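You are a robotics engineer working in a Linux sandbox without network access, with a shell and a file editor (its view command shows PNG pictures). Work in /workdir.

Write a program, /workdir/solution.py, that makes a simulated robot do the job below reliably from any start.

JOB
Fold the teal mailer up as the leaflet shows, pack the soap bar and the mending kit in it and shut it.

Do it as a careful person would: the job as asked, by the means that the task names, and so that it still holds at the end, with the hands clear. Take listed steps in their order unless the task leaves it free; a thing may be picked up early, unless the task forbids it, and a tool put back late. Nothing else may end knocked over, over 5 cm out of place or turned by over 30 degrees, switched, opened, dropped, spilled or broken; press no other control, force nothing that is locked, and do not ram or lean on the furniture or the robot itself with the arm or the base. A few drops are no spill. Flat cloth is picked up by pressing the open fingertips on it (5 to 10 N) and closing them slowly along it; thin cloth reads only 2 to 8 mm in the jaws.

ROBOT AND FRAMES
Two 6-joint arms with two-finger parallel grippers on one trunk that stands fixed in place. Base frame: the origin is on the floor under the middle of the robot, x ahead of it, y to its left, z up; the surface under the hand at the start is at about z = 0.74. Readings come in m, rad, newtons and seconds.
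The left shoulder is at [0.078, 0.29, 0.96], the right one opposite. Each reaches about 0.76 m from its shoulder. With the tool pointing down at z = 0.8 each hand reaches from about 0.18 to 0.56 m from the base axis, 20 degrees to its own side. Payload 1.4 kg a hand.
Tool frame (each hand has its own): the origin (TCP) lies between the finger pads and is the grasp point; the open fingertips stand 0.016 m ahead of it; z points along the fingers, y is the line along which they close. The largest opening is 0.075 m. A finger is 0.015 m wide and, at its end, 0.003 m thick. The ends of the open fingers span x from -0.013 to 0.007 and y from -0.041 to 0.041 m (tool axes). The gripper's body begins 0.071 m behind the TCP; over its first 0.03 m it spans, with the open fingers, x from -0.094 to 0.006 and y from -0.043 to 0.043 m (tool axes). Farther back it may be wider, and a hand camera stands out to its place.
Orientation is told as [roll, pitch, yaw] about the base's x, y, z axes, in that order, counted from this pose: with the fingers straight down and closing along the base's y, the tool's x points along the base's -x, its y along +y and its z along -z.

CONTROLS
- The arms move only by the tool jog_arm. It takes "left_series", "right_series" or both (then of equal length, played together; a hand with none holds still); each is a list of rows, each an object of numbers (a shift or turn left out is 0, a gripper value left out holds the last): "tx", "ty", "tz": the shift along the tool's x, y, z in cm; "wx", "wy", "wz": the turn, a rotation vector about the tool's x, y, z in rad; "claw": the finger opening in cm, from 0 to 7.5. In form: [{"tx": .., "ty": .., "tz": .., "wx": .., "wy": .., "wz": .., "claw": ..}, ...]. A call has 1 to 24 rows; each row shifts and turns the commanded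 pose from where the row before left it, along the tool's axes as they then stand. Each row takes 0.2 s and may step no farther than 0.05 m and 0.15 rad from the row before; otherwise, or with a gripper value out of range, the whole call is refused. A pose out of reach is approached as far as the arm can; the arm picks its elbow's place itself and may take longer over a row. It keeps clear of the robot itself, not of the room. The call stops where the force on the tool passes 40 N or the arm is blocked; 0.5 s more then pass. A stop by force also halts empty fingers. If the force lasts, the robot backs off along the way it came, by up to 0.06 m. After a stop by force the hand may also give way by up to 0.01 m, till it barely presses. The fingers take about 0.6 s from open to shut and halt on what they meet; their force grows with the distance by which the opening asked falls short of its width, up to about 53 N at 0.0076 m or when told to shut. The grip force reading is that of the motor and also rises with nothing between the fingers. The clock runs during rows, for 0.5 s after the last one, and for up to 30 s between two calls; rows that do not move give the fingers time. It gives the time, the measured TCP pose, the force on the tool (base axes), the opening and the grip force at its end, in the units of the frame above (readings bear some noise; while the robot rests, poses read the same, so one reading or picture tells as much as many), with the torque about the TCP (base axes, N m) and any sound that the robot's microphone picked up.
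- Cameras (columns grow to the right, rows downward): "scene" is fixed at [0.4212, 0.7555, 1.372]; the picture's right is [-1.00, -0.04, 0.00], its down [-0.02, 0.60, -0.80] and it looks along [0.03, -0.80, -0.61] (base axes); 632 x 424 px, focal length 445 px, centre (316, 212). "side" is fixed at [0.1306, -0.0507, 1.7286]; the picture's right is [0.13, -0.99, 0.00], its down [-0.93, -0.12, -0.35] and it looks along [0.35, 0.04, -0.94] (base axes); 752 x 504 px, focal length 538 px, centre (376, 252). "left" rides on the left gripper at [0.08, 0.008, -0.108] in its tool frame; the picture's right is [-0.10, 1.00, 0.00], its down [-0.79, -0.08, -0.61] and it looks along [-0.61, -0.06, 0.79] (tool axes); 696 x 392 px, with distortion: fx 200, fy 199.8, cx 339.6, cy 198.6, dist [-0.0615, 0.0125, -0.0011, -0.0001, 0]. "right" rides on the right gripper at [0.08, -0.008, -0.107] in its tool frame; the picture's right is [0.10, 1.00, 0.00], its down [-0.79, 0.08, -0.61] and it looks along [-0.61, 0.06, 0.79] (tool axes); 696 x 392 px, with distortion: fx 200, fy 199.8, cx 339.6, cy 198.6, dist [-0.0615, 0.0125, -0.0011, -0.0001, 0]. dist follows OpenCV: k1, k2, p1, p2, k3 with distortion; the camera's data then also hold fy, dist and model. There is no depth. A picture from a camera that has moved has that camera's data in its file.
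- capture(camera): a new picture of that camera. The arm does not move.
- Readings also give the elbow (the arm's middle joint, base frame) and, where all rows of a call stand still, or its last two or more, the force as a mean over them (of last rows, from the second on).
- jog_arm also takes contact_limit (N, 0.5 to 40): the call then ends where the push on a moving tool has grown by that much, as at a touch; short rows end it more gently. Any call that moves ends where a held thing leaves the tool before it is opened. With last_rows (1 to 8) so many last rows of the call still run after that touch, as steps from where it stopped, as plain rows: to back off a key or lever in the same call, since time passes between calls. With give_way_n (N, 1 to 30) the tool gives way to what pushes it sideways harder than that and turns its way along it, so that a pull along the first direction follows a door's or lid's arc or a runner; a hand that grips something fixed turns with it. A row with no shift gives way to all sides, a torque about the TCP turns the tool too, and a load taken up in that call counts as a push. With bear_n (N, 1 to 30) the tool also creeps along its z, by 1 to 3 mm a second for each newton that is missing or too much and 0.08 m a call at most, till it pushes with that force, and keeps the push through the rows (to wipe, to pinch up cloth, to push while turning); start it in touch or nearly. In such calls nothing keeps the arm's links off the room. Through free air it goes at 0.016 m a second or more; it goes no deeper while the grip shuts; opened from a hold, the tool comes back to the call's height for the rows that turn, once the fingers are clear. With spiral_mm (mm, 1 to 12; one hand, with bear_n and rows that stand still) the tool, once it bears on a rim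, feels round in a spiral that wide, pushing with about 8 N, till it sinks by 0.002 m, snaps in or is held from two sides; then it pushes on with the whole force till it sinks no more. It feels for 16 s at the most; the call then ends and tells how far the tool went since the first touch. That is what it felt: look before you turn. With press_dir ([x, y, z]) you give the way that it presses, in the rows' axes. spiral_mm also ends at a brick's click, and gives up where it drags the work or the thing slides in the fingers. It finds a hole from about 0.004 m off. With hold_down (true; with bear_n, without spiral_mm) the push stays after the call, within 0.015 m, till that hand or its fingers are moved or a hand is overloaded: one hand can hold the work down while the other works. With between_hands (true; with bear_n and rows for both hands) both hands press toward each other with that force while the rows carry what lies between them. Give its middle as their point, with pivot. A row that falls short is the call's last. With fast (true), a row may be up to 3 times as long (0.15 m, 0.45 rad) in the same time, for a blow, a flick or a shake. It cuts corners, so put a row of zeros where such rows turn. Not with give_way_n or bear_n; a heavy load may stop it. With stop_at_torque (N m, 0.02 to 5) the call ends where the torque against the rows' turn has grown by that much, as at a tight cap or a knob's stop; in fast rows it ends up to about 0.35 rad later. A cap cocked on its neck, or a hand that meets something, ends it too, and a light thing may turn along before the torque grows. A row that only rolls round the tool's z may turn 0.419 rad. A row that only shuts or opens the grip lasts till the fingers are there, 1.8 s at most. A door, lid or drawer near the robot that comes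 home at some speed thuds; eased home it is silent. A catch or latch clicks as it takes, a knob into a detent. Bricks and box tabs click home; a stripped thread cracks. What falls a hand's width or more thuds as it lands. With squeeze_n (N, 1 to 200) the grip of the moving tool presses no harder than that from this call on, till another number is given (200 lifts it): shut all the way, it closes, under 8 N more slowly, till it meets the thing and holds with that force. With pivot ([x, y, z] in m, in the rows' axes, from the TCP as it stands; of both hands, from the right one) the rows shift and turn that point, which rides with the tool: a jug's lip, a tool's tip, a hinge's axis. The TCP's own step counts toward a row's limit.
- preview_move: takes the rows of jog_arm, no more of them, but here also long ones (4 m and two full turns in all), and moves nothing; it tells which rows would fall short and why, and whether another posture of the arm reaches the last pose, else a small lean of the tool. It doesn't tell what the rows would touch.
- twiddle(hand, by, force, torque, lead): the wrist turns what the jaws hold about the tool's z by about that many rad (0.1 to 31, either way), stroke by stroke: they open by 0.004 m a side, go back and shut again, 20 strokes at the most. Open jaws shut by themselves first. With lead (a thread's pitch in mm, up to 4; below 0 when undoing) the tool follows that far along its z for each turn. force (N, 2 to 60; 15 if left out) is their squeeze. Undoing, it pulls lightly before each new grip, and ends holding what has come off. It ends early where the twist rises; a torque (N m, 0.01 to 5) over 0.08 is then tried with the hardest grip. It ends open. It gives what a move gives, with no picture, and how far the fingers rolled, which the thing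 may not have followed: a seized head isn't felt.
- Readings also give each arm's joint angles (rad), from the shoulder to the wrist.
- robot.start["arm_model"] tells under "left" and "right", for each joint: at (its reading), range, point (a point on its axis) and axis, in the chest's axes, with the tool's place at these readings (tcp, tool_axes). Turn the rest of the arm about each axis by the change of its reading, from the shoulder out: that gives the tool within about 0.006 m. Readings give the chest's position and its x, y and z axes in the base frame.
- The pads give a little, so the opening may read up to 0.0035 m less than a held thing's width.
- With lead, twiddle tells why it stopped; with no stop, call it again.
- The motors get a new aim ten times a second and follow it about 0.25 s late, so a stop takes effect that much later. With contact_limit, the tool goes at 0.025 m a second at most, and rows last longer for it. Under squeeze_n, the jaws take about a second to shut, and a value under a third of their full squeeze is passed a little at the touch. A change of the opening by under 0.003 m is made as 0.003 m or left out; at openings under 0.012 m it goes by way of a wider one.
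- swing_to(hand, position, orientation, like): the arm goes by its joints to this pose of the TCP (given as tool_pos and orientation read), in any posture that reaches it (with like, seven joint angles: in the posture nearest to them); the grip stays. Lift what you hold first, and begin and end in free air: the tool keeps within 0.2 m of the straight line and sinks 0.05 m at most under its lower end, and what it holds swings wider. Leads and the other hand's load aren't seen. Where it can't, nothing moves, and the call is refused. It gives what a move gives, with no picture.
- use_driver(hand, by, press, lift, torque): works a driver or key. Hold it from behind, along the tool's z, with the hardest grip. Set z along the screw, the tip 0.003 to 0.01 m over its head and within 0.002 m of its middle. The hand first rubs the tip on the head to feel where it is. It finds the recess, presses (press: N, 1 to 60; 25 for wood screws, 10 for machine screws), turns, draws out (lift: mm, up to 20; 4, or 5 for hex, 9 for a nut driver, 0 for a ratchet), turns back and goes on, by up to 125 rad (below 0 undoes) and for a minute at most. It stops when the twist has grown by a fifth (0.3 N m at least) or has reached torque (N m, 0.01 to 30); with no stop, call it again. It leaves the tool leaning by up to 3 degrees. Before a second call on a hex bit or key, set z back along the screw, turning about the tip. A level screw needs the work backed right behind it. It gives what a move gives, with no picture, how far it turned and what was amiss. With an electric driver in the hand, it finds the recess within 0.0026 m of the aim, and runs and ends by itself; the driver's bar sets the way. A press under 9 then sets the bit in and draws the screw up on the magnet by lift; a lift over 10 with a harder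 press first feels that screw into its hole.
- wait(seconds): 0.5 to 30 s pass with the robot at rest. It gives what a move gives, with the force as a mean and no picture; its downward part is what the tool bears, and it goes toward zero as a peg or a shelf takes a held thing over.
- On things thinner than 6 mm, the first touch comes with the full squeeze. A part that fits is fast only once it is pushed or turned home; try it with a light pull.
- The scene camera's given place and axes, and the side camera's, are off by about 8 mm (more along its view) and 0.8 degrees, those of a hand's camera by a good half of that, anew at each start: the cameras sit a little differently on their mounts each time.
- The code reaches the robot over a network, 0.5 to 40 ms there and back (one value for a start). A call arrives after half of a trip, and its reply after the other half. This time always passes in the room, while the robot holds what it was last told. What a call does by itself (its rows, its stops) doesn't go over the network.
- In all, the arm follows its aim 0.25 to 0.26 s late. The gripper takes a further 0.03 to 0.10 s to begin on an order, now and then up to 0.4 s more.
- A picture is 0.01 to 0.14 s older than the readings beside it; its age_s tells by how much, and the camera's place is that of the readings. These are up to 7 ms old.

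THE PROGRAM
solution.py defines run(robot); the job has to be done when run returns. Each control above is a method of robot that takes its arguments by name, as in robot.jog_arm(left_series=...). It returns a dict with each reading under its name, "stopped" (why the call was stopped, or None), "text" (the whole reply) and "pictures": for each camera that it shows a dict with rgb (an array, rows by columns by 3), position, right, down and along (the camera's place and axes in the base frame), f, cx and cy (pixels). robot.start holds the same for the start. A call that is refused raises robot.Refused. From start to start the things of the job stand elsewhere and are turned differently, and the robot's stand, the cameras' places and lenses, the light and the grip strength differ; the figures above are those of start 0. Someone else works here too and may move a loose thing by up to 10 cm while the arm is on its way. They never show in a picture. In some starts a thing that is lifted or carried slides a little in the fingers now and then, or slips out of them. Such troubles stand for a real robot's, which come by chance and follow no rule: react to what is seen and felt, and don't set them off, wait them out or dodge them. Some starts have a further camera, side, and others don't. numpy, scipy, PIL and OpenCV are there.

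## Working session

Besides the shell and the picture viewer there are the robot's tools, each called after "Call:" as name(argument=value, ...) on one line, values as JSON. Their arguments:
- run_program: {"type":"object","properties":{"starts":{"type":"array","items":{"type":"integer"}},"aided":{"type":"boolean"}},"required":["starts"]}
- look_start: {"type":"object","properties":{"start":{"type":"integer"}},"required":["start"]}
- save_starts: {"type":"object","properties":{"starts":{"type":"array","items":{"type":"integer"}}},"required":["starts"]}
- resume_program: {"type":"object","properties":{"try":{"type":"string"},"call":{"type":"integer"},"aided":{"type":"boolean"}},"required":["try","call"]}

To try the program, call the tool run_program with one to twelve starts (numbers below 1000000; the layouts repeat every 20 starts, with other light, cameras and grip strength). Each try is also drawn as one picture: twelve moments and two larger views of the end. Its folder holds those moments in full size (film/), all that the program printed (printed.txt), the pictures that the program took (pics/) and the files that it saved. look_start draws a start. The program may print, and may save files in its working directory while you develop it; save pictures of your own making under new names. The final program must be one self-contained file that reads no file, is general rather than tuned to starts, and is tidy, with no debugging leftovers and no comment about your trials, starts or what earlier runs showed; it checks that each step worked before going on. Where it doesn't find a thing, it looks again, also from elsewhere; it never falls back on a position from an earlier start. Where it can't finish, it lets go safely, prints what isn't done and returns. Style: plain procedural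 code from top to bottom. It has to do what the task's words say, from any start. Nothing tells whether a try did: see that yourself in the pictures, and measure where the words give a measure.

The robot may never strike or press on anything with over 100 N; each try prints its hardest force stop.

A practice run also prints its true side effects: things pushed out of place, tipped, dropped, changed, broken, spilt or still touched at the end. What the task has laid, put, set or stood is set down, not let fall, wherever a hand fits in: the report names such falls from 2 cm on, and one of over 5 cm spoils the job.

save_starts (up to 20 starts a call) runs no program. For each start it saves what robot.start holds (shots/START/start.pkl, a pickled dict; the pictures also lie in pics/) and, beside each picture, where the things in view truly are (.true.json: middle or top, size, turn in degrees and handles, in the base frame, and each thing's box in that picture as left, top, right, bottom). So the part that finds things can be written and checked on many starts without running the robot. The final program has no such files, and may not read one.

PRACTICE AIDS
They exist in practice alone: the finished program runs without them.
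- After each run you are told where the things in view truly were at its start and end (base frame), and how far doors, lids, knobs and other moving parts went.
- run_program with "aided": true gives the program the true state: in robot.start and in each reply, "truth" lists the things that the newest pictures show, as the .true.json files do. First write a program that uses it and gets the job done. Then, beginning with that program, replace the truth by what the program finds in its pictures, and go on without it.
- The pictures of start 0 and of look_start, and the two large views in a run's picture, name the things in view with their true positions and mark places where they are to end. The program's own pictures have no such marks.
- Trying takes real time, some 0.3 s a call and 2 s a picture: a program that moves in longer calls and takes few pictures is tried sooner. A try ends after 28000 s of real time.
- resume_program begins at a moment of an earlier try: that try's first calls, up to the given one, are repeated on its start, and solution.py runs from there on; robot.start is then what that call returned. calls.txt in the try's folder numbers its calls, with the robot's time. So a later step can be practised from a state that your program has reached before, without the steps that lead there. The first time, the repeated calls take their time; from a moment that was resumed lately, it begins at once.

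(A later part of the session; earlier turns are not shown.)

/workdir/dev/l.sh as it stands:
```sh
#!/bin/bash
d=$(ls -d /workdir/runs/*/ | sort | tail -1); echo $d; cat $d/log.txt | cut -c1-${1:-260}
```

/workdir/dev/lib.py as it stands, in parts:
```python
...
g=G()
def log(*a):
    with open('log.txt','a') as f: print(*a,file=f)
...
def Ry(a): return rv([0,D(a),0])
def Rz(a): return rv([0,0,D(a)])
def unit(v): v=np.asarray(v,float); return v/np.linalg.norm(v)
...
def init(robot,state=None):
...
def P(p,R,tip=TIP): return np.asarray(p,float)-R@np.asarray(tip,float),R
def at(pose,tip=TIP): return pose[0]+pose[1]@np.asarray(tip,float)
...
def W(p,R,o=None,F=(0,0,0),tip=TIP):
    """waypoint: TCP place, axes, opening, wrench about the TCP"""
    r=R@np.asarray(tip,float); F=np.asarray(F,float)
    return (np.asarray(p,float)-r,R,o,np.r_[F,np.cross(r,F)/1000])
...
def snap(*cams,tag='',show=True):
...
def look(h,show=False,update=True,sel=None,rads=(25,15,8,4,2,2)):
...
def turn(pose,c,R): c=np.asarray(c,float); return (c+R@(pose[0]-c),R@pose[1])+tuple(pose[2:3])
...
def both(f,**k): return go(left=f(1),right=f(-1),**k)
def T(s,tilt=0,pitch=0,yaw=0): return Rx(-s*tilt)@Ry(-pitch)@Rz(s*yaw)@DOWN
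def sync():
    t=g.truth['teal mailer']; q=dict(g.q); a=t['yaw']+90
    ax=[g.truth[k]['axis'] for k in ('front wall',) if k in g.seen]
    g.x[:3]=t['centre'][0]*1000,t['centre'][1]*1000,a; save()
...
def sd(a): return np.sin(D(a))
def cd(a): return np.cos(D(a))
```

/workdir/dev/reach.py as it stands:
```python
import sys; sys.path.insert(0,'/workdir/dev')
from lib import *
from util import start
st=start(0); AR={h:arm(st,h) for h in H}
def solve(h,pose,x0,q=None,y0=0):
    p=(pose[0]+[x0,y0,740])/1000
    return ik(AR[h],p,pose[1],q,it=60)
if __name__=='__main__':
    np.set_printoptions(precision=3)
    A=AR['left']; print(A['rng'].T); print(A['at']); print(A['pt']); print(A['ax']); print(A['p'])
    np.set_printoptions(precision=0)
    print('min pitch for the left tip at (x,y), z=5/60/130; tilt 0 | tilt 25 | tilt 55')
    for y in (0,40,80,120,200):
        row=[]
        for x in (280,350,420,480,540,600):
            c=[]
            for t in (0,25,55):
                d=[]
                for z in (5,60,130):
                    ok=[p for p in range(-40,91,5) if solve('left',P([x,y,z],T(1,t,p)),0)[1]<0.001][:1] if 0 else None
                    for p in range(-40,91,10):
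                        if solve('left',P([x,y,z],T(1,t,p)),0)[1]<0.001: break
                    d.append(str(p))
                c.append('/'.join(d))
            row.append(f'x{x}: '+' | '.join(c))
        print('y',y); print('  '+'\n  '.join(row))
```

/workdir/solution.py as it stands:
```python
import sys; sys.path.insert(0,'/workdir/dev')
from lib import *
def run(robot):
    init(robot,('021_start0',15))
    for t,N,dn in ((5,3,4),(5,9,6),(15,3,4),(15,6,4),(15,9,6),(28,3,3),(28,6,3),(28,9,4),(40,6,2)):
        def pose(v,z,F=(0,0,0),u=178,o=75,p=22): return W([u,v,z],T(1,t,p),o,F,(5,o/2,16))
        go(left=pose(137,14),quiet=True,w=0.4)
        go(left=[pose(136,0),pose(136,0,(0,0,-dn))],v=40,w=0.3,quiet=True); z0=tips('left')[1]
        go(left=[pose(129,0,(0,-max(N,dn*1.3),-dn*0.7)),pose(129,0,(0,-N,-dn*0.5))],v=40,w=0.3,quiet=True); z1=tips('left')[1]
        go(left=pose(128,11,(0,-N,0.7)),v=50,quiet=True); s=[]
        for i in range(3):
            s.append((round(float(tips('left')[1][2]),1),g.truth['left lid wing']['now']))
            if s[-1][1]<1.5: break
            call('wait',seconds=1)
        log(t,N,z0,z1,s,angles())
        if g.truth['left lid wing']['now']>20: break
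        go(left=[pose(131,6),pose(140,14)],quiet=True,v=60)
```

View /workdir/v/top.png

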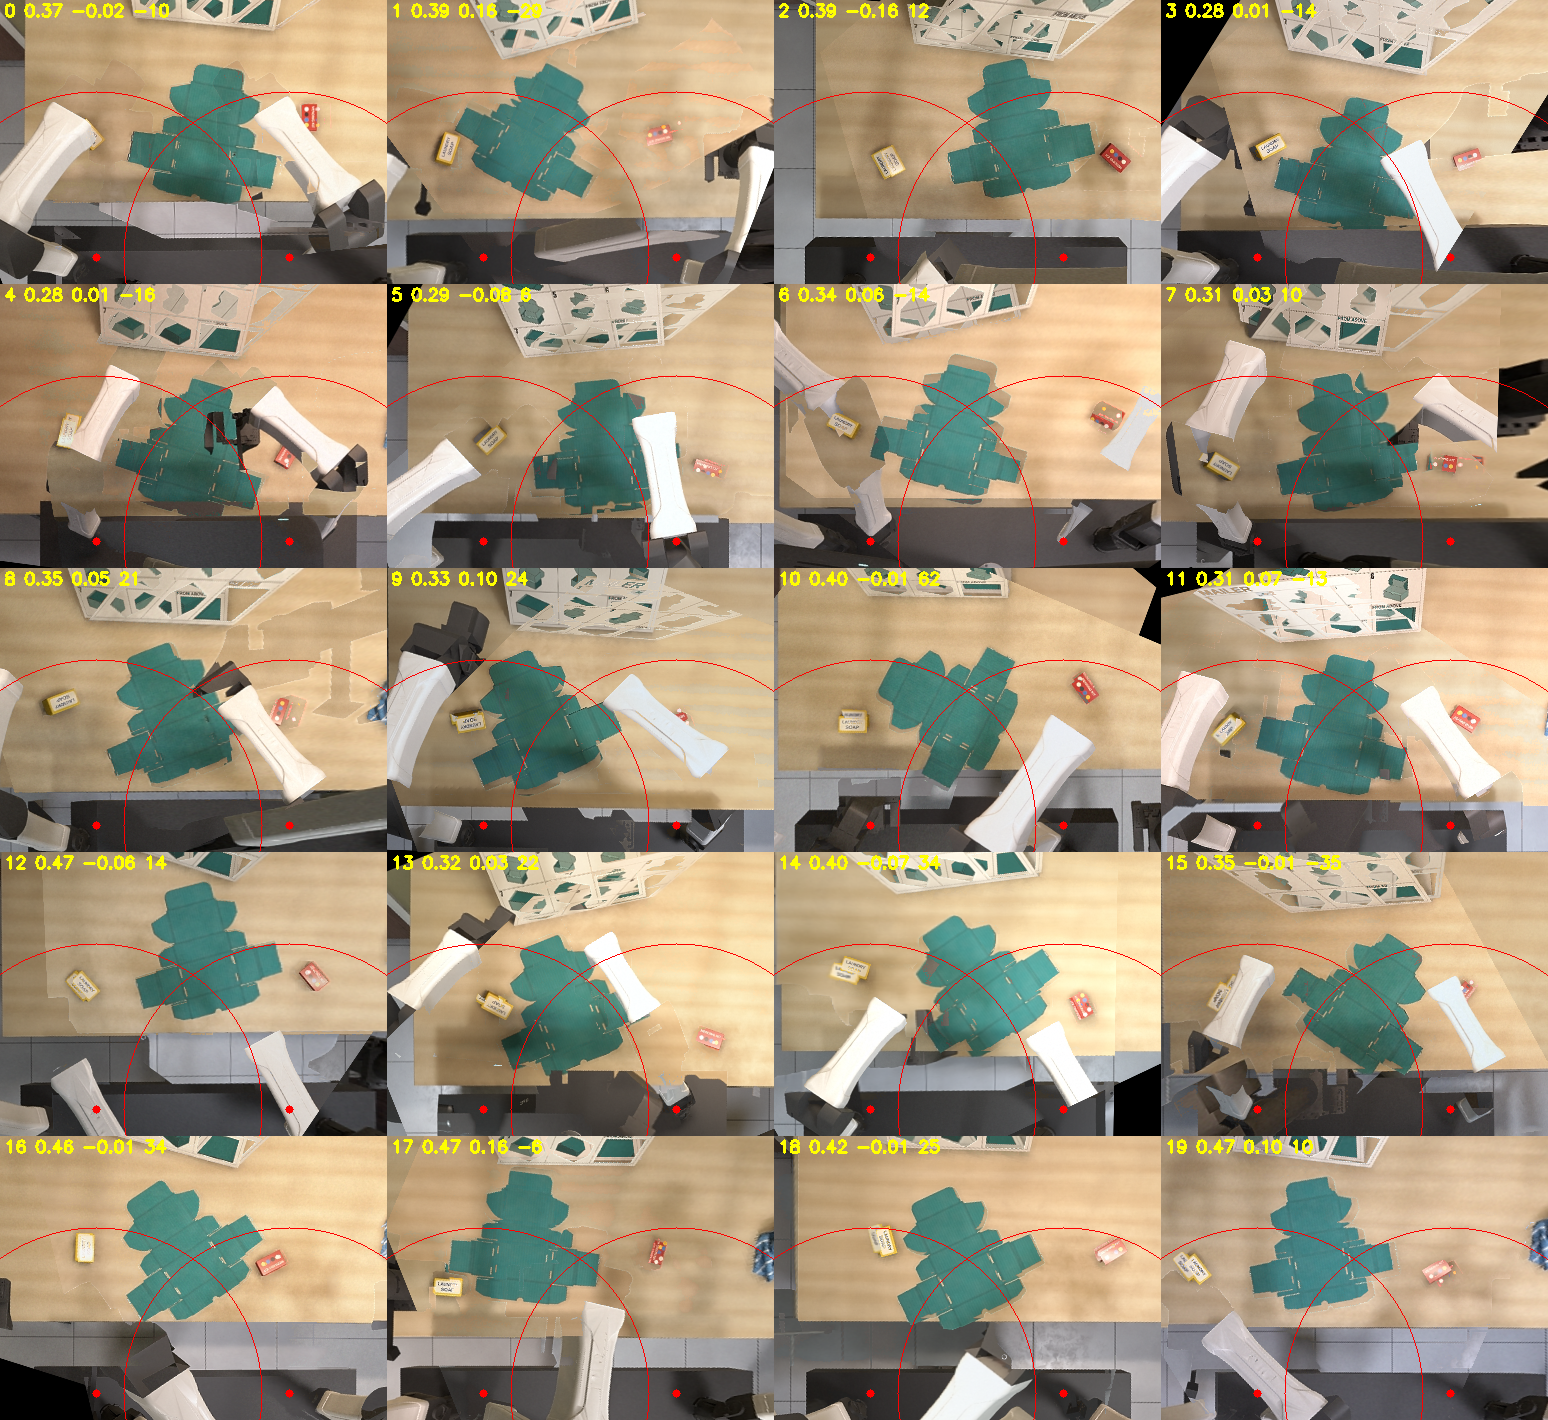

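```bash
cd /workdir; cat > dev/r2.py <<'E'
from reach import *
for x0 in (300,360,420):
  for tilt in (45,55,65):
    for p0 in (0,20,35):
        out=[]
        for ph in (-60,-50,-40,-30,0,30,40,50,60):
            pose=P([0,195,30],T(1,tilt,p0))
            pose=turn(pose,[-54 if ph>0 else 54,0,1.5],Ry(-ph))
            q,e=solve('left',pose,x0)
            cam=at(pose,(100,8,-107))[2]; body=min(at(pose,(-94,y,-71))[2] for y in(-43,43))
            out.append(f"{ph}:{'ok' if e<0.001 else '--'} j5={np.degrees(q[4]):.0f} c{cam:.0f} b{body:.0f}" if ph in(-50,-40,40,50) else f"{ph}:{'ok' if e<0.001 else '--'}")
        print(x0,tilt,p0,' | '.join(out))
E
cd dev; python3 r2.py; cat ../runs/014_start0/log.txt | cut -c1-230 | head -30; ls ../runs/014_start0
```

```text
300 45 0 -60:-- | -50:-- j5=48 c190 b9 | -40:ok j5=47 c185 b21 | -30:ok | 0:ok | 30:ok | 40:ok j5=40 c56 b142 | 50:-- j5=37 c37 b153 | 60:--
300 45 20 -60:ok | -50:ok j5=50 c199 b49 | -40:ok j5=49 c185 b59 | -30:ok | 0:ok | 30:-- | 40:-- j5=35 c10 b134 | 50:-- j5=25 c-10 b138 | 60:--
300 45 35 -60:ok | -50:ok j5=55 c194 b78 | -40:ok j5=54 c175 b85 | -30:ok | 0:ok | 30:-- | 40:-- j5=5 c-21 b120 | 50:-- j5=38 c-40 b119 | 60:--
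300 55 0 -60:-- | -50:-- j5=40 c179 b-1 | -40:ok j5=40 c171 b9 | -30:ok | 0:ok | 30:ok | 40:ok j5=28 c43 b130 | 50:ok j5=24 c26 b143 | 60:--
300 55 20 -60:ok | -50:ok j5=43 c191 b36 | -40:ok j5=41 c176 b43 | -30:ok | 0:ok | 30:ok | 40:-- j5=20 c1 b119 | 50:-- j5=11 c-17 b125 | 60:--
300 55 35 -60:ok | -50:ok j5=48 c190 b64 | -40:ok j5=47 c170 b69 | -30:ok | 0:ok | 30:-- | 40:-- j5=2 c-26 b103 | 50:-- j5=2 c-44 b105 | 60:--
300 65 0 -60:-- | -50:ok j5=33 c167 b-12 | -40:ok j5=32 c157 b-4 | -30:ok | 0:ok | 30:ok | 40:ok j5=19 c28 b117 | 50:ok j5=16 c13 b132 | 60:ok
300 65 20 -60:ok | -50:ok j5=35 c183 b22 | -40:ok j5=33 c166 b27 | -30:ok | 0:ok | 30:ok | 40:-- j5=8 c-9 b103 | 50:-- j5=2 c-26 b112 | 60:--
300 65 35 -60:ok | -50:ok j5=42 c185 b49 | -40:ok j5=40 c165 b51 | -30:ok | 0:ok | 30:-- | 40:-- j5=2 c-31 b86 | 50:-- j5=2 c-48 b91 | 60:--
360 45 0 -60:-- | -50:-- j5=47 c190 b9 | -40:-- j5=47 c185 b21 | -30:ok | 0:ok | 30:ok | 40:ok j5=41 c56 b142 | 50:ok j5=40 c37 b153 | 60:--
360 45 20 -60:ok | -50:ok j5=50 c199 b49 | -40:ok j5=49 c185 b59 | -30:ok | 0:ok | 30:ok | 40:-- j5=40 c10 b134 | 50:-- j5=38 c-10 b138 | 60:--
360 45 35 -60:ok | -50:ok j5=55 c194 b78 | -40:ok j5=54 c175 b85 | -30:ok | 0:ok | 30:-- | 40:-- j5=46 c-21 b120 | 50:-- j5=2 c-40 b119 | 60:--
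360 55 0 -60:-- | -50:-- j5=39 c179 b-1 | -40:-- j5=39 c171 b9 | -30:ok | 0:ok | 30:ok | 40:ok j5=29 c43 b130 | 50:ok j5=27 c26 b143 | 60:ok
360 55 20 -60:ok | -50:ok j5=42 c191 b36 | -40:ok j5=41 c176 b43 | -30:ok | 0:ok | 30:ok | 40:-- j5=26 c1 b119 | 50:-- j5=23 c-17 b125 | 60:--
360 55 35 -60:ok | -50:ok j5=48 c190 b64 | -40:ok j5=47 c170 b69 | -30:ok | 0:ok | 30:-- | 40:-- j5=32 c-26 b103 | 50:-- j5=2 c-44 b105 | 60:--
360 65 0 -60:-- | -50:-- j5=31 c167 b-12 | -40:-- j5=31 c157 b-4 | -30:ok | 0:ok | 30:ok | 40:ok j5=19 c28 b117 | 50:ok j5=16 c13 b132 | 60:ok
360 65 20 -60:ok | -50:ok j5=34 c183 b22 | -40:ok j5=33 c166 b27 | -30:ok | 0:ok | 30:ok | 40:-- j5=14 c-9 b103 | 50:-- j5=11 c-26 b112 | 60:--
360 65 35 -60:ok | -50:ok j5=41 c185 b49 | -40:ok j5=40 c165 b51 | -30:ok | 0:ok | 30:-- | 40:-- j5=21 c-31 b86 | 50:-- j5=2 c-48 b91 | 60:--
420 45 0 -60:-- | -50:-- j5=47 c190 b9 | -40:-- j5=47 c185 b21 | -30:-- | 0:ok | 30:ok | 40:ok j5=42 c56 b142 | 50:ok j5=41 c37 b153 | 60:ok
420 45 20 -60:-- | -50:-- j5=50 c199 b49 | -40:ok j5=49 c185 b59 | -30:ok | 0:ok | 30:ok | 40:ok j5=42 c10 b134 | 50:-- j5=41 c-10 b138 | 60:--
420 45 35 -60:ok | -50:ok j5=55 c194 b78 | -40:ok j5=54 c175 b85 | -30:ok | 0:ok | 30:-- | 40:-- j5=49 c-21 b120 | 50:-- j5=48 c-40 b119 | 60:--
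420 55 0 -60:-- | -50:-- j5=39 c179 b-1 | -40:-- j5=38 c171 b9 | -30:-- | 0:ok | 30:ok | 40:ok j5=30 c43 b130 | 50:ok j5=28 c26 b143 | 60:ok
420 55 20 -60:-- | -50:ok j5=42 c191 b36 | -40:ok j5=41 c176 b43 | -30:ok | 0:ok | 30:ok | 40:ok j5=29 c1 b119 | 50:-- j5=28 c-17 b125 | 60:--
420 55 35 -60:ok | -50:ok j5=48 c190 b64 | -40:ok j5=47 c170 b69 | -30:ok | 0:ok | 30:-- | 40:-- j5=37 c-26 b103 | 50:-- j5=36 c-44 b105 | 60:--
420 65 0 -60:-- | -50:-- j5=30 c167 b-12 | -40:-- j5=30 c157 b-4 | -30:-- | 0:ok | 30:ok | 40:ok j5=20 c28 b117 | 50:ok j5=18 c13 b132 | 60:ok
420 65 20 -60:ok | -50:ok j5=34 c183 b22 | -40:ok j5=33 c166 b27 | -30:ok | 0:ok | 30:ok | 40:-- j5=18 c-9 b103 | 50:-- j5=17 c-26 b112 | 60:--
420 65 35 -60:ok | -50:ok j5=41 c185 b49 | -40:ok j5=40 c165 b51 | -30:ok | 0:ok | 30:-- | 40:-- j5=29 c-31 b86 | 50:-- j5=28 c-48 b91 | 60:--
#35 L[ -8.7 240.2 61.4] e[-1 0 1] F[-4 -2 0] o40.0 R[ -9.2 -51.9 32.6] e[-1 -2 3] F[-3 -2 2] o0.0 | Lt=8 Li=13 Rt=14 Ri=12 | b -7,15,2 y-1 t0
#36 L[ -7.3 238.7 47. ] e[ 1 2 -1] F[ 1 1 -1] o40.0 R[ -6.6 -46.6 6.9] e[1 3 0] F[ 0 -1 0] o0.0 | Lt=8 Li=13 Rt=14 Ri=12 | b -7,15,2 y-1 t0 stopped in row 2 (right hand): the force on the tool passed its limit at 40 N (the reading
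#37 L[ -5.9 203.5 23.2] e[2 5 1] F[1 0 0] o40.0 | Lt=8 Li=13 Rt=14 Ri=12 | b -7,15,2 y-1 t0
#38 L[ -6.7 199.6 27.2] e[1 2 5] F[1 1 1] o2.1 | Lt=13 Li=26 Rt=14 Ri=12 | b -9,11,2 y-2 t0
#40 snap left scene  Lt=13 Li=26 Rt=14 Ri=12 | b -9,11,2 y-2 t0
#42 L[ -8. 175.7 68. ] e[ 0 3 -6] F[ 0 0 -1] o2.1 | Lo=12 Lt=23 Li=32 Ro=2 Rt=14 Ri=12 Rbe=2 | b -10,8,6 y-1 t2
#43 L[ -9.8 191.8 48.5] e[-2 0 4] F[-4 -2 0] o2.1 | Lo=7 Lt=18 Li=26 Ro=1 Rt=14 Ri=12 Rfe=1 Rbe=1 | b -14,10,4 y-2 t1
#44 L[-10.1 191.8 47.5] e[-2 0 3] F[-3 -1 0] o59.6 | Lo=2 Lt=11 Li=17 Rt=14 Ri=12 Rfe=1 Rbe=1 | b -15,6,2 y-2 t0
[2.1, 10.9, 16.6]
#48 L[ -8.3 128.8 109.3] e[0 4 2] F[-3 2 -1] o2.3 | B=1 Lo=44 Lt=22 Li=30 Lfe=1 Ro=3 Rt=14 Ri=12 Rfe=1 Rbe=3 | b -15,4,7 y-2 t3
#49 snap scene  B=1 Lo=44 Lt=22 Li=30 Lfe=1 Ro=3 Rt=14 Ri=12 Rfe=1 Rbe=3 | b -15,4,7 y-2 t3
#50 L[ -5.1 180.3 72.4] e[3 0 7] F[-1 -1 1] o2.3 | Lo=25 Lt=16 Li=23 Lfe=1 Rt=14 Ri=12 Rfe=1 Rbe=1 | b -13,10,2 y-2 t0
#51 L[ -5.3 180.8 70.3] e[3 1 5] F[-1 -1 1] o60.3 | Lo=19 Lt=10 Li=16 Lfe=1 Rt=14 Ri=12 Rfe=1 Rbe=1 | b -13,9,1 y-2 t0
[19.0, 10.1, 15.5]
UNREACHABLE 0.1879717244235447
#55 L[ 34.1 47.3 106.5] e[-5 2 2] F[-8 6 1] o2.3 | F=3 Lo=74 Lt=20 Li=26 Lfe=1 Rt=13 Ri=12 Rfe=1 Rbe=1 | b 12,-18,5 y-2 t3
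#56 snap scene  F=3 Lo=74 Lt=20 Li=26 Lfe=1 Rt=13 Ri=12 Rfe=1 Rbe=1 | b 12,-18,5 y-2 t3
UNREACHABLE 0.383931398535803
calls.txt
film
film.png
log.txt
pic_039.pkl
pic_040.pkl
pic_049.pkl
pic_056.pkl
pics
printed.txt
solution.py
state_35.pkl
state_36.pkl
state_37.pkl
state_38.pkl
state_40.pkl
state_41.pkl
state_42.pkl
state_43.pkl
state_44.pkl
state_45.pkl
state_46.pkl
state_47.pkl
state_48.pkl
state_49.pkl
state_50.pkl
state_51.pkl
state_52.pkl
state_53.pkl
state_54.pkl
state_55.pkl
state_56.pkl
```

```bash
cd /workdir; cat runs/012_start0/solution.py; cut -c1-200 runs/012_start0/log.txt; cat runs/015_start0/solution.py; cut -c1-200 runs/015_start0/log.txt
```

```text
import sys; sys.path.insert(0,'/workdir/dev')
from lib import *
def both(f,**k): return go(left=f(1),right=f(-1),**k)
def run(robot):
    init(robot,('008_start0',12))
    def pose(s,v,z,t=8,u=0,o=75):
        R=Rx(-s*t)@DOWN
        return P([u,s*v,z],R,(0,s*o/2,16))
    both(lambda s:pose(s,228,40),hold=2)
    look('left'); look('right')
    both(lambda s:pose(s,228,12),hold=2)
    look('left',True); look('right',True)
    both(lambda s:pose(s,228,-10),hold=2,v=50); rep('left'); rep('right')
    both(lambda s:pose(s,205,-10),hold=2,v=50); rep('left'); rep('right')
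    snap('left','right')
    both(lambda s:pose(s,205,10),v=50); rep('left'); rep('right')
    both(lambda s:pose(s,200,30),v=50); rep('left'); rep('right')
    snap('left','scene')
    both(lambda s:pose(s,185,50),v=50); rep('left'); rep('right')
    snap('left','scene')
    both(lambda s:pose(s,150,55),v=50); rep('left'); rep('right')
    snap('left','scene')
#13 L[ 2.9 190.1 49.3] e[ 3 -1 4] F[-2 -1 1] o75.0 R[ 2.5 -190.5 49.5] e[2 0 4] F[0 0 2] o75.0 | | b -0,-0,1 y1 t0
#14 look left n=272 m=0.11 err [ 0.5 -0.2  0.2 -0.1 -0.1 -0.1]
#15 look right n=263 m=0.17 err [-0.3  0.6 -0.3  0.1 -0.1  0. ]
#16 L[ 4.3 190.1 22.7] e[ 4 -1 6] F[0 0 1] o75.0 R[ 2.3 -190.9 21.2] e[2 0 4] F[0 1 2] o75.0 | | b -0,-0,1 y0 t0
#17 snap left   | b -0,-0,1 y0 t0
#17 look left n=215 m=0.06 err [-0.  -0.2  0.2 -0.   0.  -0. ]
#18 snap right   | b -0,-0,1 y0 t0
#18 look right n=205 m=0.11 err [-0.1  0.1  0.5  0.   0.1 -0. ]
#19 L[ 4.3 190. 5.5] e[ 4 -1 10] F[1 0 6] o75.0 R[ 3.8 -190.4 4.3] e[4 0 9] F[-1 1 8] o75.0 | | b -0,0,1 y0 t0
   -y [  4.2 150.8  10.8] +y [  4.3 229.1   0.2] grip 0.1
   -y [   3.7 -229.6   -0.9] +y [   3.9 -151.3    9.6] grip 0.0
#20 L[ 3.4 180.2 4.7] e[ 3 12 9] F[-3 3 4] o75.0 R[ 2.4 -187.3 2. ] e[ 2 -19 7] F[-1 -5 6] o75.0 | | b -0,0,1 y0 t0
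   -y [  3.2 140.9   8.9] +y [  3.5 219.5   0.5] grip 0.0
   -y [   2.5 -226.7   -0.9] +y [   2.2 -147.9    5. ] grip 0.3
#22 snap left right   | b -0,0,1 y0 t0
#23 L[ -4.1 178.2 7.1] e[-4 10 -8] F[-2 1 -1] o75.0 R[ -5.6 -180.1 8.8] e[ -6 -12 -6] F[ 2 -2 -3] o75.0 | Ro=2 | b -6,-1,2 y0 t0
   -y [ -4.1 139.   11.4] +y [ -4.  217.5   2.9] grip 0.1
   -y [  -5.5 -219.4    5.2] +y [  -5.7 -140.8   12.5] grip 0.0
#24 L[ -6.2 175.9 26.1] e[-6 13 -9] F[-1 3 -2] o75.0 R[ -7.5 -177.6 28.9] e[ -8 -15 -6] F[ 0 -3 -2] o75.0 | Lo=6 Lt=4 Li=3 Ro=7 Rt=5 Ri=4 | b -8,-1,1 y0 t0
   -y [ -6.1 136.6  30.2] +y [ -6.3 215.2  21.9] grip 0.0
   -y [  -7.6 -216.9   25.4] +y [  -7.5 -138.2   32.4] grip 0.1
#26 snap left scene  Lo=6 Lt=4 Li=3 Ro=7 Rt=5 Ri=4 | b -8,-1,1 y0 t0
#27 L[ -5.3 167.7 47. ] e[-5 20 -8] F[-1 5 -1] o75.0 R[ -8.2 -169.3 48.3] e[ -8 -21 -7] F[ 1 -5 -2] o75.0 | Lo=8 Lt=11 Li=11 Ro=9 Rt=12 Ri=11 | b -8,-1,1 y0 t0
   -y [ -5.1 128.4  50.3] +y [ -5.4 207.1  43.7] grip 0.2
   -y [  -8.3 -208.7   45.7] +y [  -8.1 -129.9   51. ] grip 0.5
#29 snap left scene  Lo=8 Lt=11 Li=11 Ro=9 Rt=12 Ri=11 | b -8,-1,1 y0 t0
#30 L[ -5.2 142.9 60.3] e[-5 30 0] F[0 5 3] o75.0 R[ -8.5 -138.1 63.8] e[ -9 -25 4] F[-3 -4 4] o75.0 | Lt=26 Li=36 Rt=36 Ri=34 | b -8,-2,1 y0 t0
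   -y [ -4.9 103.5  62.2] +y [ -5.5 182.4  58.4] grip 0.1
   -y [  -8.7 -177.5   61.7] +y [ -8.4 -98.6  65.9] grip 0.1
#32 snap left scene  Lt=26 Li=36 Rt=36 Ri=34 | b -8,-2,1 y0 t0
import sys; sys.path.insert(0,'/workdir/dev')
from lib import *
def A(): log([round(g.truth[k]['now'],1) for k in ('left outer wall','left wall top','left inner wall')])
def run(robot):
    init(robot,('014_start0',56))
    for h in H: g.q[h]=qmeas(h)
    g.claw['left']=0
    go(lc=75,hold=3); A()
    go(left=shift(cmd('left'),[0,30,50])); A()
    Rl=Rx(-30)@DOWN
    go(left=P([0,220,140],Rl),right=shift(cmd('right'),[0,0,20]),lc=0); snap('scene'); A()
    t=g.truth['teal mailer']; g.x[:3]=t['centre'][0]*1000,t['centre'][1]*1000,t['yaw']+90
    Rr=Rx(35)@DOWN
    go(right=P([0,-40,15],Rr),left=P([0,220,25],Rl))
    go(right=P([0,-40,-20],Rr),v=40)
    for vz in ((98,30),(88,30),(75,30),(60,30),(45,25)):
        go(left=[P([0,125,25],Rl),P([0,*vz],Rl)],v=60,hold=1); A()
        if vz[0]<80: snap('scene')
        go(left=P([0,135,25],Rl),v=60,hold=1); A()
    call('wait',seconds=20); A()
#57 L[ 40.2 45. 106.9] e[ 4 -1 1] F[0 1 0] o74.5 | F=1 Lo=33 Lt=10 Li=15 Lfe=1 Rt=13 Rfe=1 Rbe=1 | b 25,-71,2 y2 t0
[32.9, 9.9, 15.3]
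UNREACHABLE 0.01039693524917876
#58 L[ 48. 62.2 144.4] e[ 0 -6 -9] F[ 6 -3 0] o74.5 | F=1 Lo=33 Lt=10 Li=15 Lfe=1 Rt=13 Rfe=1 Rbe=1 | b 25,-71,2 y2 t0
[32.9, 9.9, 15.3]
#59 L[ -3.3 216.8 138.9] e[-3 -3 -1] F[ 0 -1 0] o0.0 R[-10.5 -50.7 18.7] e[-5 -4 -8] F[-1 0 -3] o0.0 | F=1 Lo=33 Lt=10 Li=15 Lfe=1 Rt=13 Ri=12 Rfe=1 Rbe=1 | b 25,-71,2 y2 t0
#60 snap scene  F=1 Lo=33 Lt=10 Li=15 Lfe=1 Rt=13 Ri=12 Rfe=1 Rbe=1 | b 25,-71,2 y2 t0
[32.9, 9.9, 15.3]
#61 L[ 9.5 218.9 30. ] e[ 9 -1 5] F[0 1 0] o0.0 R[ -1.6 -42. 13. ] e[-2 -2 -2] F[-3 -1 1] o0.0 | F=1 Lo=33 Lt=10 Li=15 Lfe=1 Rt=13 Ri=12 Rfe=1 Rbe=1 | b 0,0,2 y0 t0
#62 R[ -1.7 -37.3 1.6] e[-2 3 22] F[-4 -5 14] o0.0 | F=1 Lo=31 Lt=10 Li=15 Lfe=1 Rt=13 Ri=12 Rfe=1 Rbe=1 | b 2,5,1 y0 t0
#63 L[ 3.9 109.4 47. ] e[ 4 11 17] F[-3 6 10] o0.0 | F=1 Lo=71 Lt=2 Li=9 Lfe=1 Rt=13 Ri=12 Rfe=1 Rbe=1 | b 2,6,1 y0 t0
[71.1, 2.3, 8.6]
#64 L[ 6. 130.8 35.4] e[ 6 -4 10] F[-1 2 3] o0.0 | Lo=50 Lt=13 Li=18 Lfe=1 Rt=13 Ri=12 Rfe=1 Rbe=1 | b 2,6,1 y0 t0
[50.5, 12.8, 18.2]
#65 L[ 7.1 85.9 45.9] e[ 7 -2 16] F[-6 4 7] o0.0 | Lo=102 Lt=-12 Li=-18 Lfe=1 Rt=13 Ri=12 Rfe=1 Rbe=1 | b 2,6,1 y0 t0
[101.6, -12.2, -17.7]
#66 L[ 8.8 130.7 26.3] e[ 9 -4 1] F[ 1 -1 1] o0.0 | Lo=67 Lt=2 Li=2 Lfe=1 Rt=13 Ri=12 Rfe=1 Rbe=1 | b 2,6,1 y0 t0
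[67.4, 1.8, 2.0]
#67 L[ 7.2 85.5 26.7] e[ 7 11 -3] F[-4 4 1] o0.0 | Lo=109 Lt=2 Li=2 Lfe=1 Rt=13 Ri=12 Rfe=1 Rbe=1 | b 2,6,1 y0 t0
[109.1, 1.6, 2.3]
#68 snap scene  Lo=109 Lt=2 Li=2 Lfe=1 Rt=13 Ri=12 Rfe=1 Rbe=1 | b 2,6,1 y0 t0
#69 L[ 6.6 132.7 15.9] e[ 6 -2 -9] F[ 3 -2 -1] o0.0 | Lo=65 Lt=2 Li=2 Lfe=1 Rt=13 Ri=12 Rfe=1 Rbe=1 | b 2,6,1 y0 t0
[65.2, 1.7, 2.3]
#70 L[ 7.3 73.7 23.9] e[ 7 14 -6] F[-4 3 0] o0.0 | Lo=135 Lt=2 Li=2 Lfe=1 Rt=13 Ri=12 Rfe=1 Rbe=1 | b 2,6,1 y0 t0
[135.0, 1.5, 2.2]
#71 snap scene  Lo=135 Lt=2 Li=2 Lfe=1 Rt=13 Ri=12 Rfe=1 Rbe=1 | b 2,6,1 y0 t0
#72 L[ 6.8 132.6 16.5] e[ 7 -2 -8] F[ 3 -1 -1] o0.0 | Lo=68 Lt=1 Li=2 Lfe=1 Rt=13 Ri=12 Rfe=1 Rbe=1 | b 2,6,1 y0 t0
[67.9, 1.3, 1.9]
#73 L[ 8.9 73. 20.7] e[ 9 28 -4] F[-4 9 3] o0.0 | Lo=139 Lt=1 Li=2 Lfe=1 Rt=13 Ri=12 Rfe=1 Rbe=1 | b 2,6,1 y0 t0
[139.2, 1.2, 1.9]
#74 snap scene  Lo=139 Lt=1 Li=2 Lfe=1 Rt=13 Ri=12 Rfe=1 Rbe=1 | b 2,6,1 y0 t0
#75 L[ 7.7 131.3 17. ] e[ 8 -4 -8] F[ 3 -2 -1] o0.0 | Lo=74 Lt=1 Li=2 Lfe=1 Rt=13 Ri=12 Rfe=1 Rbe=1 | b 2,6,1 y0 t0
[74.5, 1.1, 1.7]
[74.5, 1.1, 1.7]
```

```bash
cd /workdir; cat > dev/st.py <<'E'
from lib import *
def Z(f): return (0,0,-f)
def chain(*a,s=1):
    """edge of the side flap for outer, top, inner angles"""
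    v,z,t=88,1.5,0
    for L,x in zip((63.4,6.6,62),a): t+=x; v+=L*cd(t); z+=L*sd(t)
    return v,z,t
def drag(x0,y0=0,yaw=0):
    def pose(s,z,F=0): return W([0,s*75,z],T(s,20,10),0,Z(F))
    both(lambda s:pose(s,25),quiet=True)
    both(lambda s:[pose(s,3),pose(s,3,7)],v=40,w=0.3,tag='press')
    M=Rz(g.x[2]); d=M.T@[x0-g.x[0],y0-g.x[1],0]; a=yaw-g.x[2]; n=int(abs(a)/10)+1
    def mv(p,t): 
        R=Rz(a*t); return (R@p[0]+d*t,R@p[1],p[2],np.r_[p[3][:3],R@p[3][3:]])
    both(lambda s:[mv(pose(s,3,7),(i+1)/n) for i in range(n)],v=60,w=0.3,tag='drag')
    both(lambda s:[mv(pose(s,3,0),1),mv(pose(s,40,0),1)],v=60,quiet=True)
    snap('scene',show=False); sync(); log(g.x[:3])
def squeeze_inner():
    def pose(s,v,z,N=0,dn=0,t=8,o=75): return W([0,s*v,z],T(s,t,5),o,(0,-s*N,-dn),(5,s*o/2,16))
    both(lambda s:pose(s,229,40),quiet=True)
    both(lambda s:pose(s,229,12),v=60,quiet=True)
    look('left'); look('right')
    both(lambda s:[pose(s,229,0),pose(s,229,0,0,4)],v=40,w=0.3,tag='down')
    both(lambda s:[pose(s,218,0,6,3),pose(s,218,0,5,2)],v=40,w=0.3,tag='in')
    both(lambda s:pose(s,217,12,5),v=40,tag='lift')
    both(lambda s:pose(s,212,30,4),v=40,tag='lift')
    both(lambda s:pose(s,200,48,3),v=40,tag='lift')
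    both(lambda s:pose(s,180,60,2,1),v=40,tag='lift')
    both(lambda s:pose(s,165,60,2,1),v=40,tag='lift')
    snap('scene')
    both(lambda s:[pose(s,200,50),pose(s,220,35),pose(s,235,35)],v=30,tag='let go')
def pinch_pitch():
    def pose(s,back=0,o=30,t=52): 
        R=T(s,t,8); return W(np.array([0,s*198,25])-R[:,2]*back,R,o)
    both(lambda s:[W([0,s*245,70],T(s,8,5)),pose(s,55)],quiet=True)
    snap('left','right')
    both(lambda s:pose(s),v=60,tag='astride')
    both(lambda s:pose(s,0,0),hold=3,tag='pinch')
    snap('scene')
    def pit(s,a): return turn(pose(s,0,0),[-54 if a>0 else 54,0,1.5],Ry(-a))
    for a in (10,20,30,40): both(lambda s:pit(s,a),w=0.3,tag=f'p{a}')
    snap('scene')
    both(lambda s:[pit(s,a) for a in(30,20,10,0)],w=0.3,tag='back')
    for a in (-10,-20,-30,-38): both(lambda s:pit(s,a),w=0.3,tag=f'p{a}')
    snap('scene')
    both(lambda s:[pit(s,a) for a in(-30,-20,-10,0)],w=0.3,tag='back')
    both(lambda s:pose(s,0,30),hold=2,tag='open')
    both(lambda s:pose(s,60,30),tag='out')
    snap('scene','left')
E
cat > solution.py <<'E'
import sys; sys.path.insert(0,'/workdir/dev')
from st import *
def run(robot):
    init(robot,('008_start0',12))
    drag(360); squeeze_inner(); pinch_pitch()
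E
```

```text
(no output)
```

Call:
resume_program(try="008_start0", call=12, aided=true)

```text
start 0: the program ran to its end; ended at 47 s after 28 calls; force stops 0; side effects: none; picture: runs/023_start0/film.png
truly, at the start (base frame, m): teal mailer middle [0.369, -0.019, 0.741], turned -100.0 degrees; soap bar middle [0.449, 0.33, 0.749], turned 41.0 degrees; teal mailer inside top [0.373, -0.02, 0.743], turned -100.0 degrees; mending kit middle [0.491, -0.334, 0.749], turned -180.0 degrees; teal mailer right outer wall middle [0.347, -0.137, 0.741], turned to -0.0 degrees (shut 90.0, open 0.0); teal mailer right front ear middle [0.266, -0.111, 0.741], turned to -0.0 degrees (shut 90.0, open 0.0); teal mailer right wall top middle [0.341, -0.171, 0.741], turned to 0.0 degrees (shut 90.0, open 0.0); teal mailer right inner wall middle [0.335, -0.205, 0.741], turned to 0.0 degrees (shut 90.0, open 0.0); teal mailer left front ear middle [0.306, 0.103, 0.741], turned to -0.0 degrees (shut 90.0, open 0.0); teal mailer right back ear middle [0.432, -0.141, 0.741], turned to 0.0 degrees (shut 90.0, open 0.0); teal mailer front wall middle [0.285, -0.004, 0.741], turned to 0.0 degrees (shut 90.0, open 0.0); teal mailer left wall top middle [0.397, 0.133, 0.741], turned to 0.0 degrees (shut 90.0, open 0.0); teal mailer left outer wall middle [0.391, 0.099, 0.741], turned to -0.0 degrees (shut 90.0, open 0.0); teal mailer left inner wall middle [0.403, 0.167, 0.741], turned to 0.0 degrees (shut 90.0, open 0.0); teal mailer back wall middle [0.453, -0.035, 0.741], turned to -0.0 degrees (shut 90.0, open 0.0); teal mailer right lid wing middle [0.518, -0.148, 0.741], turned to 0.0 degrees (shut 90.0, open 0.0)
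truly, at the end (base frame, m): teal mailer middle [0.371, -0.027, 0.742], turned -98.0 degrees; soap bar middle [0.449, 0.33, 0.749], turned 41.0 degrees; teal mailer inside top [0.375, -0.028, 0.743], turned -98.0 degrees; mending kit middle [0.491, -0.334, 0.749], turned -180.0 degrees; teal mailer right inner wall middle [0.346, -0.214, 0.746], turned to -1.2 degrees (shut 90.0, open 0.0); teal mailer left inner wall middle [0.396, 0.16, 0.749], turned to 0.1 degrees (shut 90.0, open 0.0); teal mailer right wall top middle [0.351, -0.181, 0.742], turned to 8.3 degrees (shut 90.0, open 0.0); teal mailer left wall top middle [0.392, 0.126, 0.742], turned to 11.0 degrees (shut 90.0, open 0.0); teal mailer right outer wall middle [0.355, -0.146, 0.742], turned to -0.0 degrees (shut 90.0, open 0.0); teal mailer right front ear middle [0.274, -0.124, 0.742], turned to 0.0 degrees (shut 90.0, open 0.0); teal mailer left outer wall middle [0.387, 0.092, 0.742], turned to -0.0 degrees (shut 90.0, open 0.0); teal mailer left front ear middle [0.302, 0.092, 0.742], turned to 0.0 degrees (shut 90.0, open 0.0); teal mailer right back ear middle [0.44, -0.146, 0.742], turned to 0.0 degrees (shut 90.0, open 0.0); teal mailer left back ear middle [0.469, 0.07, 0.742], turned to 0.0 degrees (shut 90.0, open 0.0); teal mailer front wall middle [0.287, -0.016, 0.742], turned to 0.0 degrees (shut 90.0, open 0.0); teal mailer right lid wing middle [0.526, -0.149, 0.742], turned to 0.0 degrees (shut 90.0, open 0.0)
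truly, parts that move: teal mailer right outer wall turns from 90 (shut) to 0 (open) degrees: -0 at the start, -0.5 to 10.5 on the way, -0 at the end; teal mailer right front ear turns from 90 (shut) to 0 (open) degrees: -0 at the start, -0 to -0 on the way, 0 at the end; teal mailer right wall top turns from 90 (shut) to 0 (open) degrees: 0 at the start, 0 to 12.8 on the way, 8.3 at the end; teal mailer right inner wall turns from 90 (shut) to 0 (open) degrees: 0 at the start, -1.3 to 12 on the way, -1.2 at the end; teal mailer left front ear turns from 90 (shut) to 0 (open) degrees: -0 at the start, -0 to -0 on the way, 0 at the end; teal mailer right back ear turns from 90 (shut) to 0 (open) degrees: 0 at the start, 0 to 0 on the way, 0 at the end; teal mailer front wall turns from 90 (shut) to 0 (open) degrees: 0 at the start, 0 to 0 on the way, 0 at the end; teal mailer left wall top turns from 90 (shut) to 0 (open) degrees: 0 at the start, 0 to 14.1 on the way, 11 at the end
```

```bash
cd /workdir; dev/l.sh 210
```

```text
/workdir/runs/023_start0/
#14 press L[-2.4 76.9 3.8] e[-3 2 1] F[ 0 0 -7] o0.0 R[ -3.7 -78.8 1.7] e[-4 -4 -1] F[ 0 0 -6] o0.0 | | b -0,-0,1 y1 t0
#15 drag L[-11.6 87.5 4.3] e[15 -3 1] F[-2 1 -4] o0.0 R[ -4.2 -73.9 2.2] e[ -5 -17 -1] F[ 0 5 -13] o0.0 | | b -3,2,1 y2 t0
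[366. -14.  -8.]
#20 look left n=204 m=0.07 err [-1.4 -0.5  0.6 -0.2 -0.1  0.1]
#21 look right n=195 m=0.10 err [-0.4  0.2  0.2  0.1 -0.   0.1]
#22 down L[ 2.3 192.2 5.6] e[-3 0 0] F[ 0 0 -3] o74.7 R[ 1.8 -193.2 4.7] e[-3 -1 -1] F[ 0 0 -1] o74.7 | | b 0,-0,2 y-0 t0
#23 in L[ 3.1 179.5 6.4] e[-2 -1 1] F[ 1 -5 -2] o75.0 R[ 2.5 -177.7 6. ] e[-2 3 0] F[ 1 5 -2] o75.0 | | b 1,1,1 y-0 t0
#24 lift L[ 4.4 179.2 18.5] e[-1 -1 1] F[ 0 -5 -1] o75.0 R[ 5.2 -176.5 19. ] e[0 3 1] F[0 5 0] o75.0 | Lo=3 Lt=2 Li=2 Ro=3 Rt=3 Ri=2 | b 3,1,1 y-0 t0
#25 lift L[ 5.7 175.6 36.5] e[1 1 1] F[ 0 -4 -1] o75.0 R[ 6.1 -172.9 38.1] e[1 2 2] F[0 4 0] o75.0 | Lo=7 Lt=7 Li=6 Ro=7 Rt=8 Ri=7 | b 4,1,1 y-0 t0
#26 lift L[ 6. 167.1 55.7] e[1 4 2] F[ 0 -4 -1] o75.0 R[ 6.1 -165.1 55.2] e[ 1 -2 2] F[ 0 4 -1] o75.0 | Lo=10 Lt=14 Li=13 Ro=10 Rt=13 Ri=12 | b 4,1,1 y-0 t0
#27 lift L[ 5.3 146.3 66.3] e[0 3 1] F[ 0 -3 0] o75.0 R[ 6.6 -147.5 68.3] e[ 2 -5 3] F[ 0 3 -2] o74.7 | Lt=14 Rt=8 Ri=-1 | b 4,1,2 y-0 t0
#28 lift L[ 4.5 121.1 64.6] e[-1 -7 -1] F[ 0 -1 1] o75.0 R[ 6.3 -120.2 66. ] e[1 8 0] F[0 0 1] o74.7 | Lt=13 Rt=8 Ri=-1 | b 4,1,1 y-0 t0
#29 snap scene  Lt=13 Rt=8 Ri=-1 | b 4,1,1 y-0 t0
#30 let go L[ 3.4 198. 38.7] e[-2 0 -2] F[0 0 1] o75.0 R[ 4.1 -198.4 40.1] e[-1 0 -1] F[0 0 0] o74.7 | Lt=13 Rt=8 Ri=-1 | b 4,1,1 y-0 t0
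#33 snap left right  Lt=13 Rt=8 Ri=-1 | b 4,1,1 y-0 t0
#34 astride L[ -1.3 199.1 24.1] e[-1 1 -1] F[ 0 -1 0] o30.4 R[ -4.5 -198.1 24.2] e[-4 0 -1] F[0 0 0] o29.9 | Lt=8 Rt=8 Ri=-1 | b 6,-9,2 y-0 t0
#35 pinch L[ -3. 198.4 22.5] e[-3 0 -2] F[0 0 0] o0.0 R[ -4.8 -197.8 23.7] e[-5 0 -1] F[0 0 0] o0.0 | Lt=11 Rt=8 Ri=-1 | b 7,-12,2 y-0 t0
#36 snap scene  Lt=11 Rt=8 Ri=-1 | b 7,-12,2 y-0 t0
#37 p10 L[ -6.6 198.1 32. ] e[-2 0 -2] F[0 0 0] o0.0 R[ -7.8 -198.4 34.3] e[-3 0 0] F[0 0 0] o0.0 | Lt=11 Rt=8 Ri=-1 | b 7,-12,2 y-0 t0
#38 p20 L[-12.9 198.2 40.6] e[-2 0 -1] F[0 0 0] o0.0 R[ -14.1 -198.6 42. ] e[-3 -1 0] F[0 1 0] o0.0 | Lt=11 Rt=8 Ri=-1 | b 7,-12,2 y-0 t0
#39 p30 L[-20.8 198. 47.4] e[-2 0 -1] F[0 0 1] o0.0 R[ -19.2 -198.8 48.8] e[ 0 -1 0] F[2 1 1] o0.0 | Lt=11 Rt=8 Ri=-1 | b 7,-12,2 y-0 t0
#40 p40 L[-22. 198.5 48.1] e[ 6 0 -6] F[12 1 7] o0.0 R[ -19.5 -198.8 48.7] e[ 8 -1 -6] F[21 6 10] o0.0 | Lt=11 Rt=8 Ri=-1 | b 7,-12,2 y-0 t0 right hand out of reach, approached as far as the arm can: row 1 (row
 -0.295]
right_wrist_force: [0.9, 0.0, 0.1]
right_ft_torque: [-0.03, 0.04, -0.04]
right_opening: 0.0
right_grip_force: 41.1
right_joint angles: [-0.25, 0.372, 0.0, 2.831, -0.698, 0.588, 0.068]
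right_elbow: [0.172, -0.3289, 1.2061]
right hand out of reach, approached as far as the arm can: row 1 (row 1: the arm would meet the robot's body; short by 0.006 m and 0.0 rad)
left joints allow a turn about the tool's z of: [1.92, -2.269]
right joints allow a turn about the tool's z of: [0.0, -1.396]
chest position: [-0.0001, 0.0002, 0.96]
chest axes: [[1.0, 0.0, 0.0], [0.0, 1.0, 0.0], [0.0, 0.0, 1.0]]
```

View /workdir/v/m0.png

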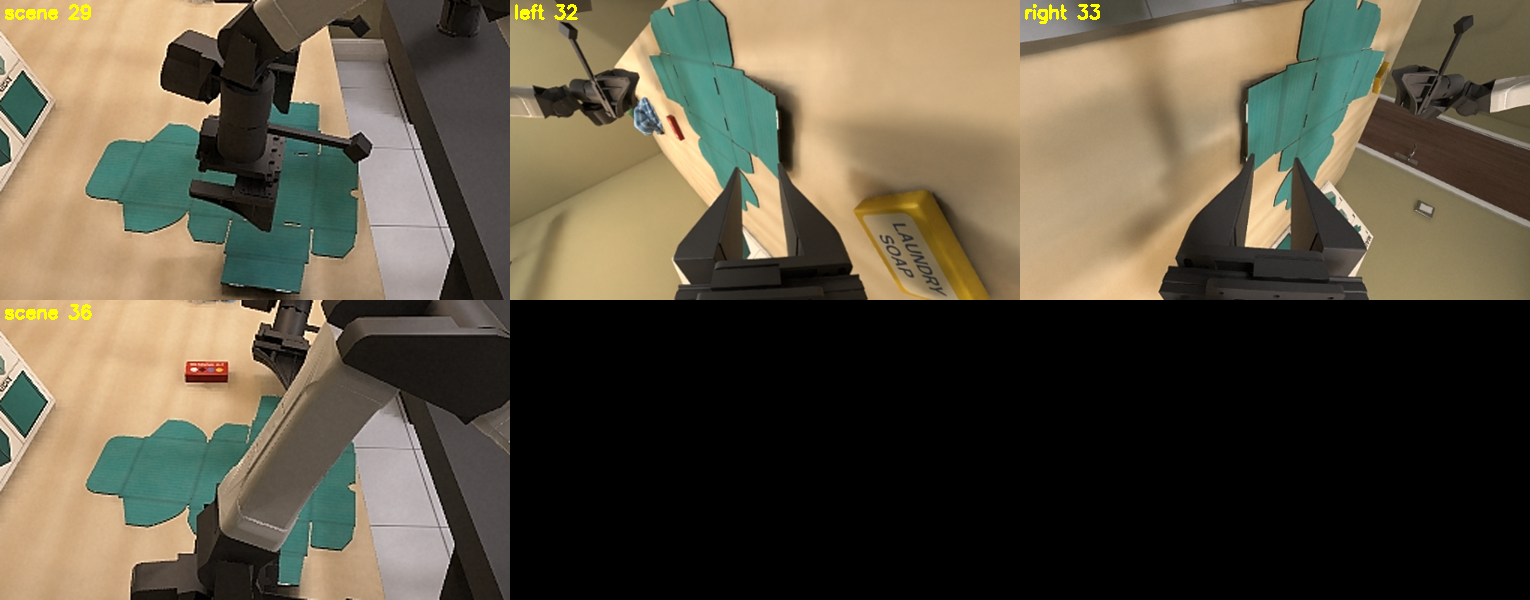

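```bash
cd /workdir; python3 - <<'E'
import re
s=open('dev/st.py').read()
a=s.index('def drag'); b=s.index('def pinch_pitch')
s=s[:a]+'''def drag(x0,y0=0,yaw=0):
    def pose(s,z,F=0): return W([0,s*75,z],T(s,20,10),0,Z(F))
    both(lambda s:pose(s,25),quiet=True)
    both(lambda s:[pose(s,3),pose(s,3,4)],v=40,w=0.3,tag='press')
    M=Rz(g.x[2]); d=M.T@[x0-g.x[0],y0-g.x[1],0]; a=yaw-g.x[2]; n=int(abs(a)/10)+1
    def mv(s,z,F,t,mu=0):
        p=pose(s,z,F); R=Rz(a*t); tip=R@at(p)+d*t; dirn=unit(Rz(a*(t+.01))@at(p)+d*(t+.01)-tip)
        return W(tip,R@p[1],0,np.array(Z(F))+dirn*F*mu)
    both(lambda s:[mv(s,3,4,i/n,0.6) for i in range(n+1)],v=60,w=0.3,tag='drag')
    both(lambda s:[mv(s,3,2,1),mv(s,3,0,1),mv(s,40,0,1)],v=60,quiet=True)
    snap('scene',show=False); sync(); log(g.x[:3])
def squeeze_inner(top=75):
    def pose(s,v,z,F=(0,0),t=8,o=75): return W([0,s*v,z],T(s,t,5),o,(0,s*F[0],F[1]),(5,s*o/2,16))
    def arc(s,a,N,r=67): return pose(s,151.4+r*cd(a),r*sd(a),(-N*cd(a),-N*sd(a)))
    both(lambda s:pose(s,229,40),quiet=True)
    both(lambda s:pose(s,229,12),v=60,quiet=True)
    look('left'); look('right')
    both(lambda s:[pose(s,229,0),pose(s,229,0,(0,-4))],v=40,w=0.3,tag='down')
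    both(lambda s:[pose(s,218,0,(-6,-3)),pose(s,218,0,(-5,-2))],v=40,w=0.3,tag='in')
    both(lambda s:[pose(s,217,12,(-5,0)),arc(s,25,5)],v=40,tag='lift')
    for a in range(45,top+1,15): both(lambda s:[arc(s,a-7,5),arc(s,a,5)],v=40,tag=f'arc{a}')
    snap('scene')
    both(lambda s:[arc(s,a,5*min(1,(a-25)/20)) for a in range(top,24,-10)]+[arc(s,25,0,85)],v=40,tag='let go')
'''+s[b:]
s=s.replace("(10,20,30,40)","(10,20,30)").replace("for a in(30,20,10,0)","for a in(20,10,0)").replace("(-10,-20,-30,-38)","(-10,-20,-30,-35)")
open('dev/st.py','w').write(s)
E
cat > solution.py <<'E'
import sys; sys.path.insert(0,'/workdir/dev')
from st import *
def run(robot):
    init(robot,('008_start0',12))
    drag(375); squeeze_inner(); pinch_pitch()
E
```

```text
(no output)
```

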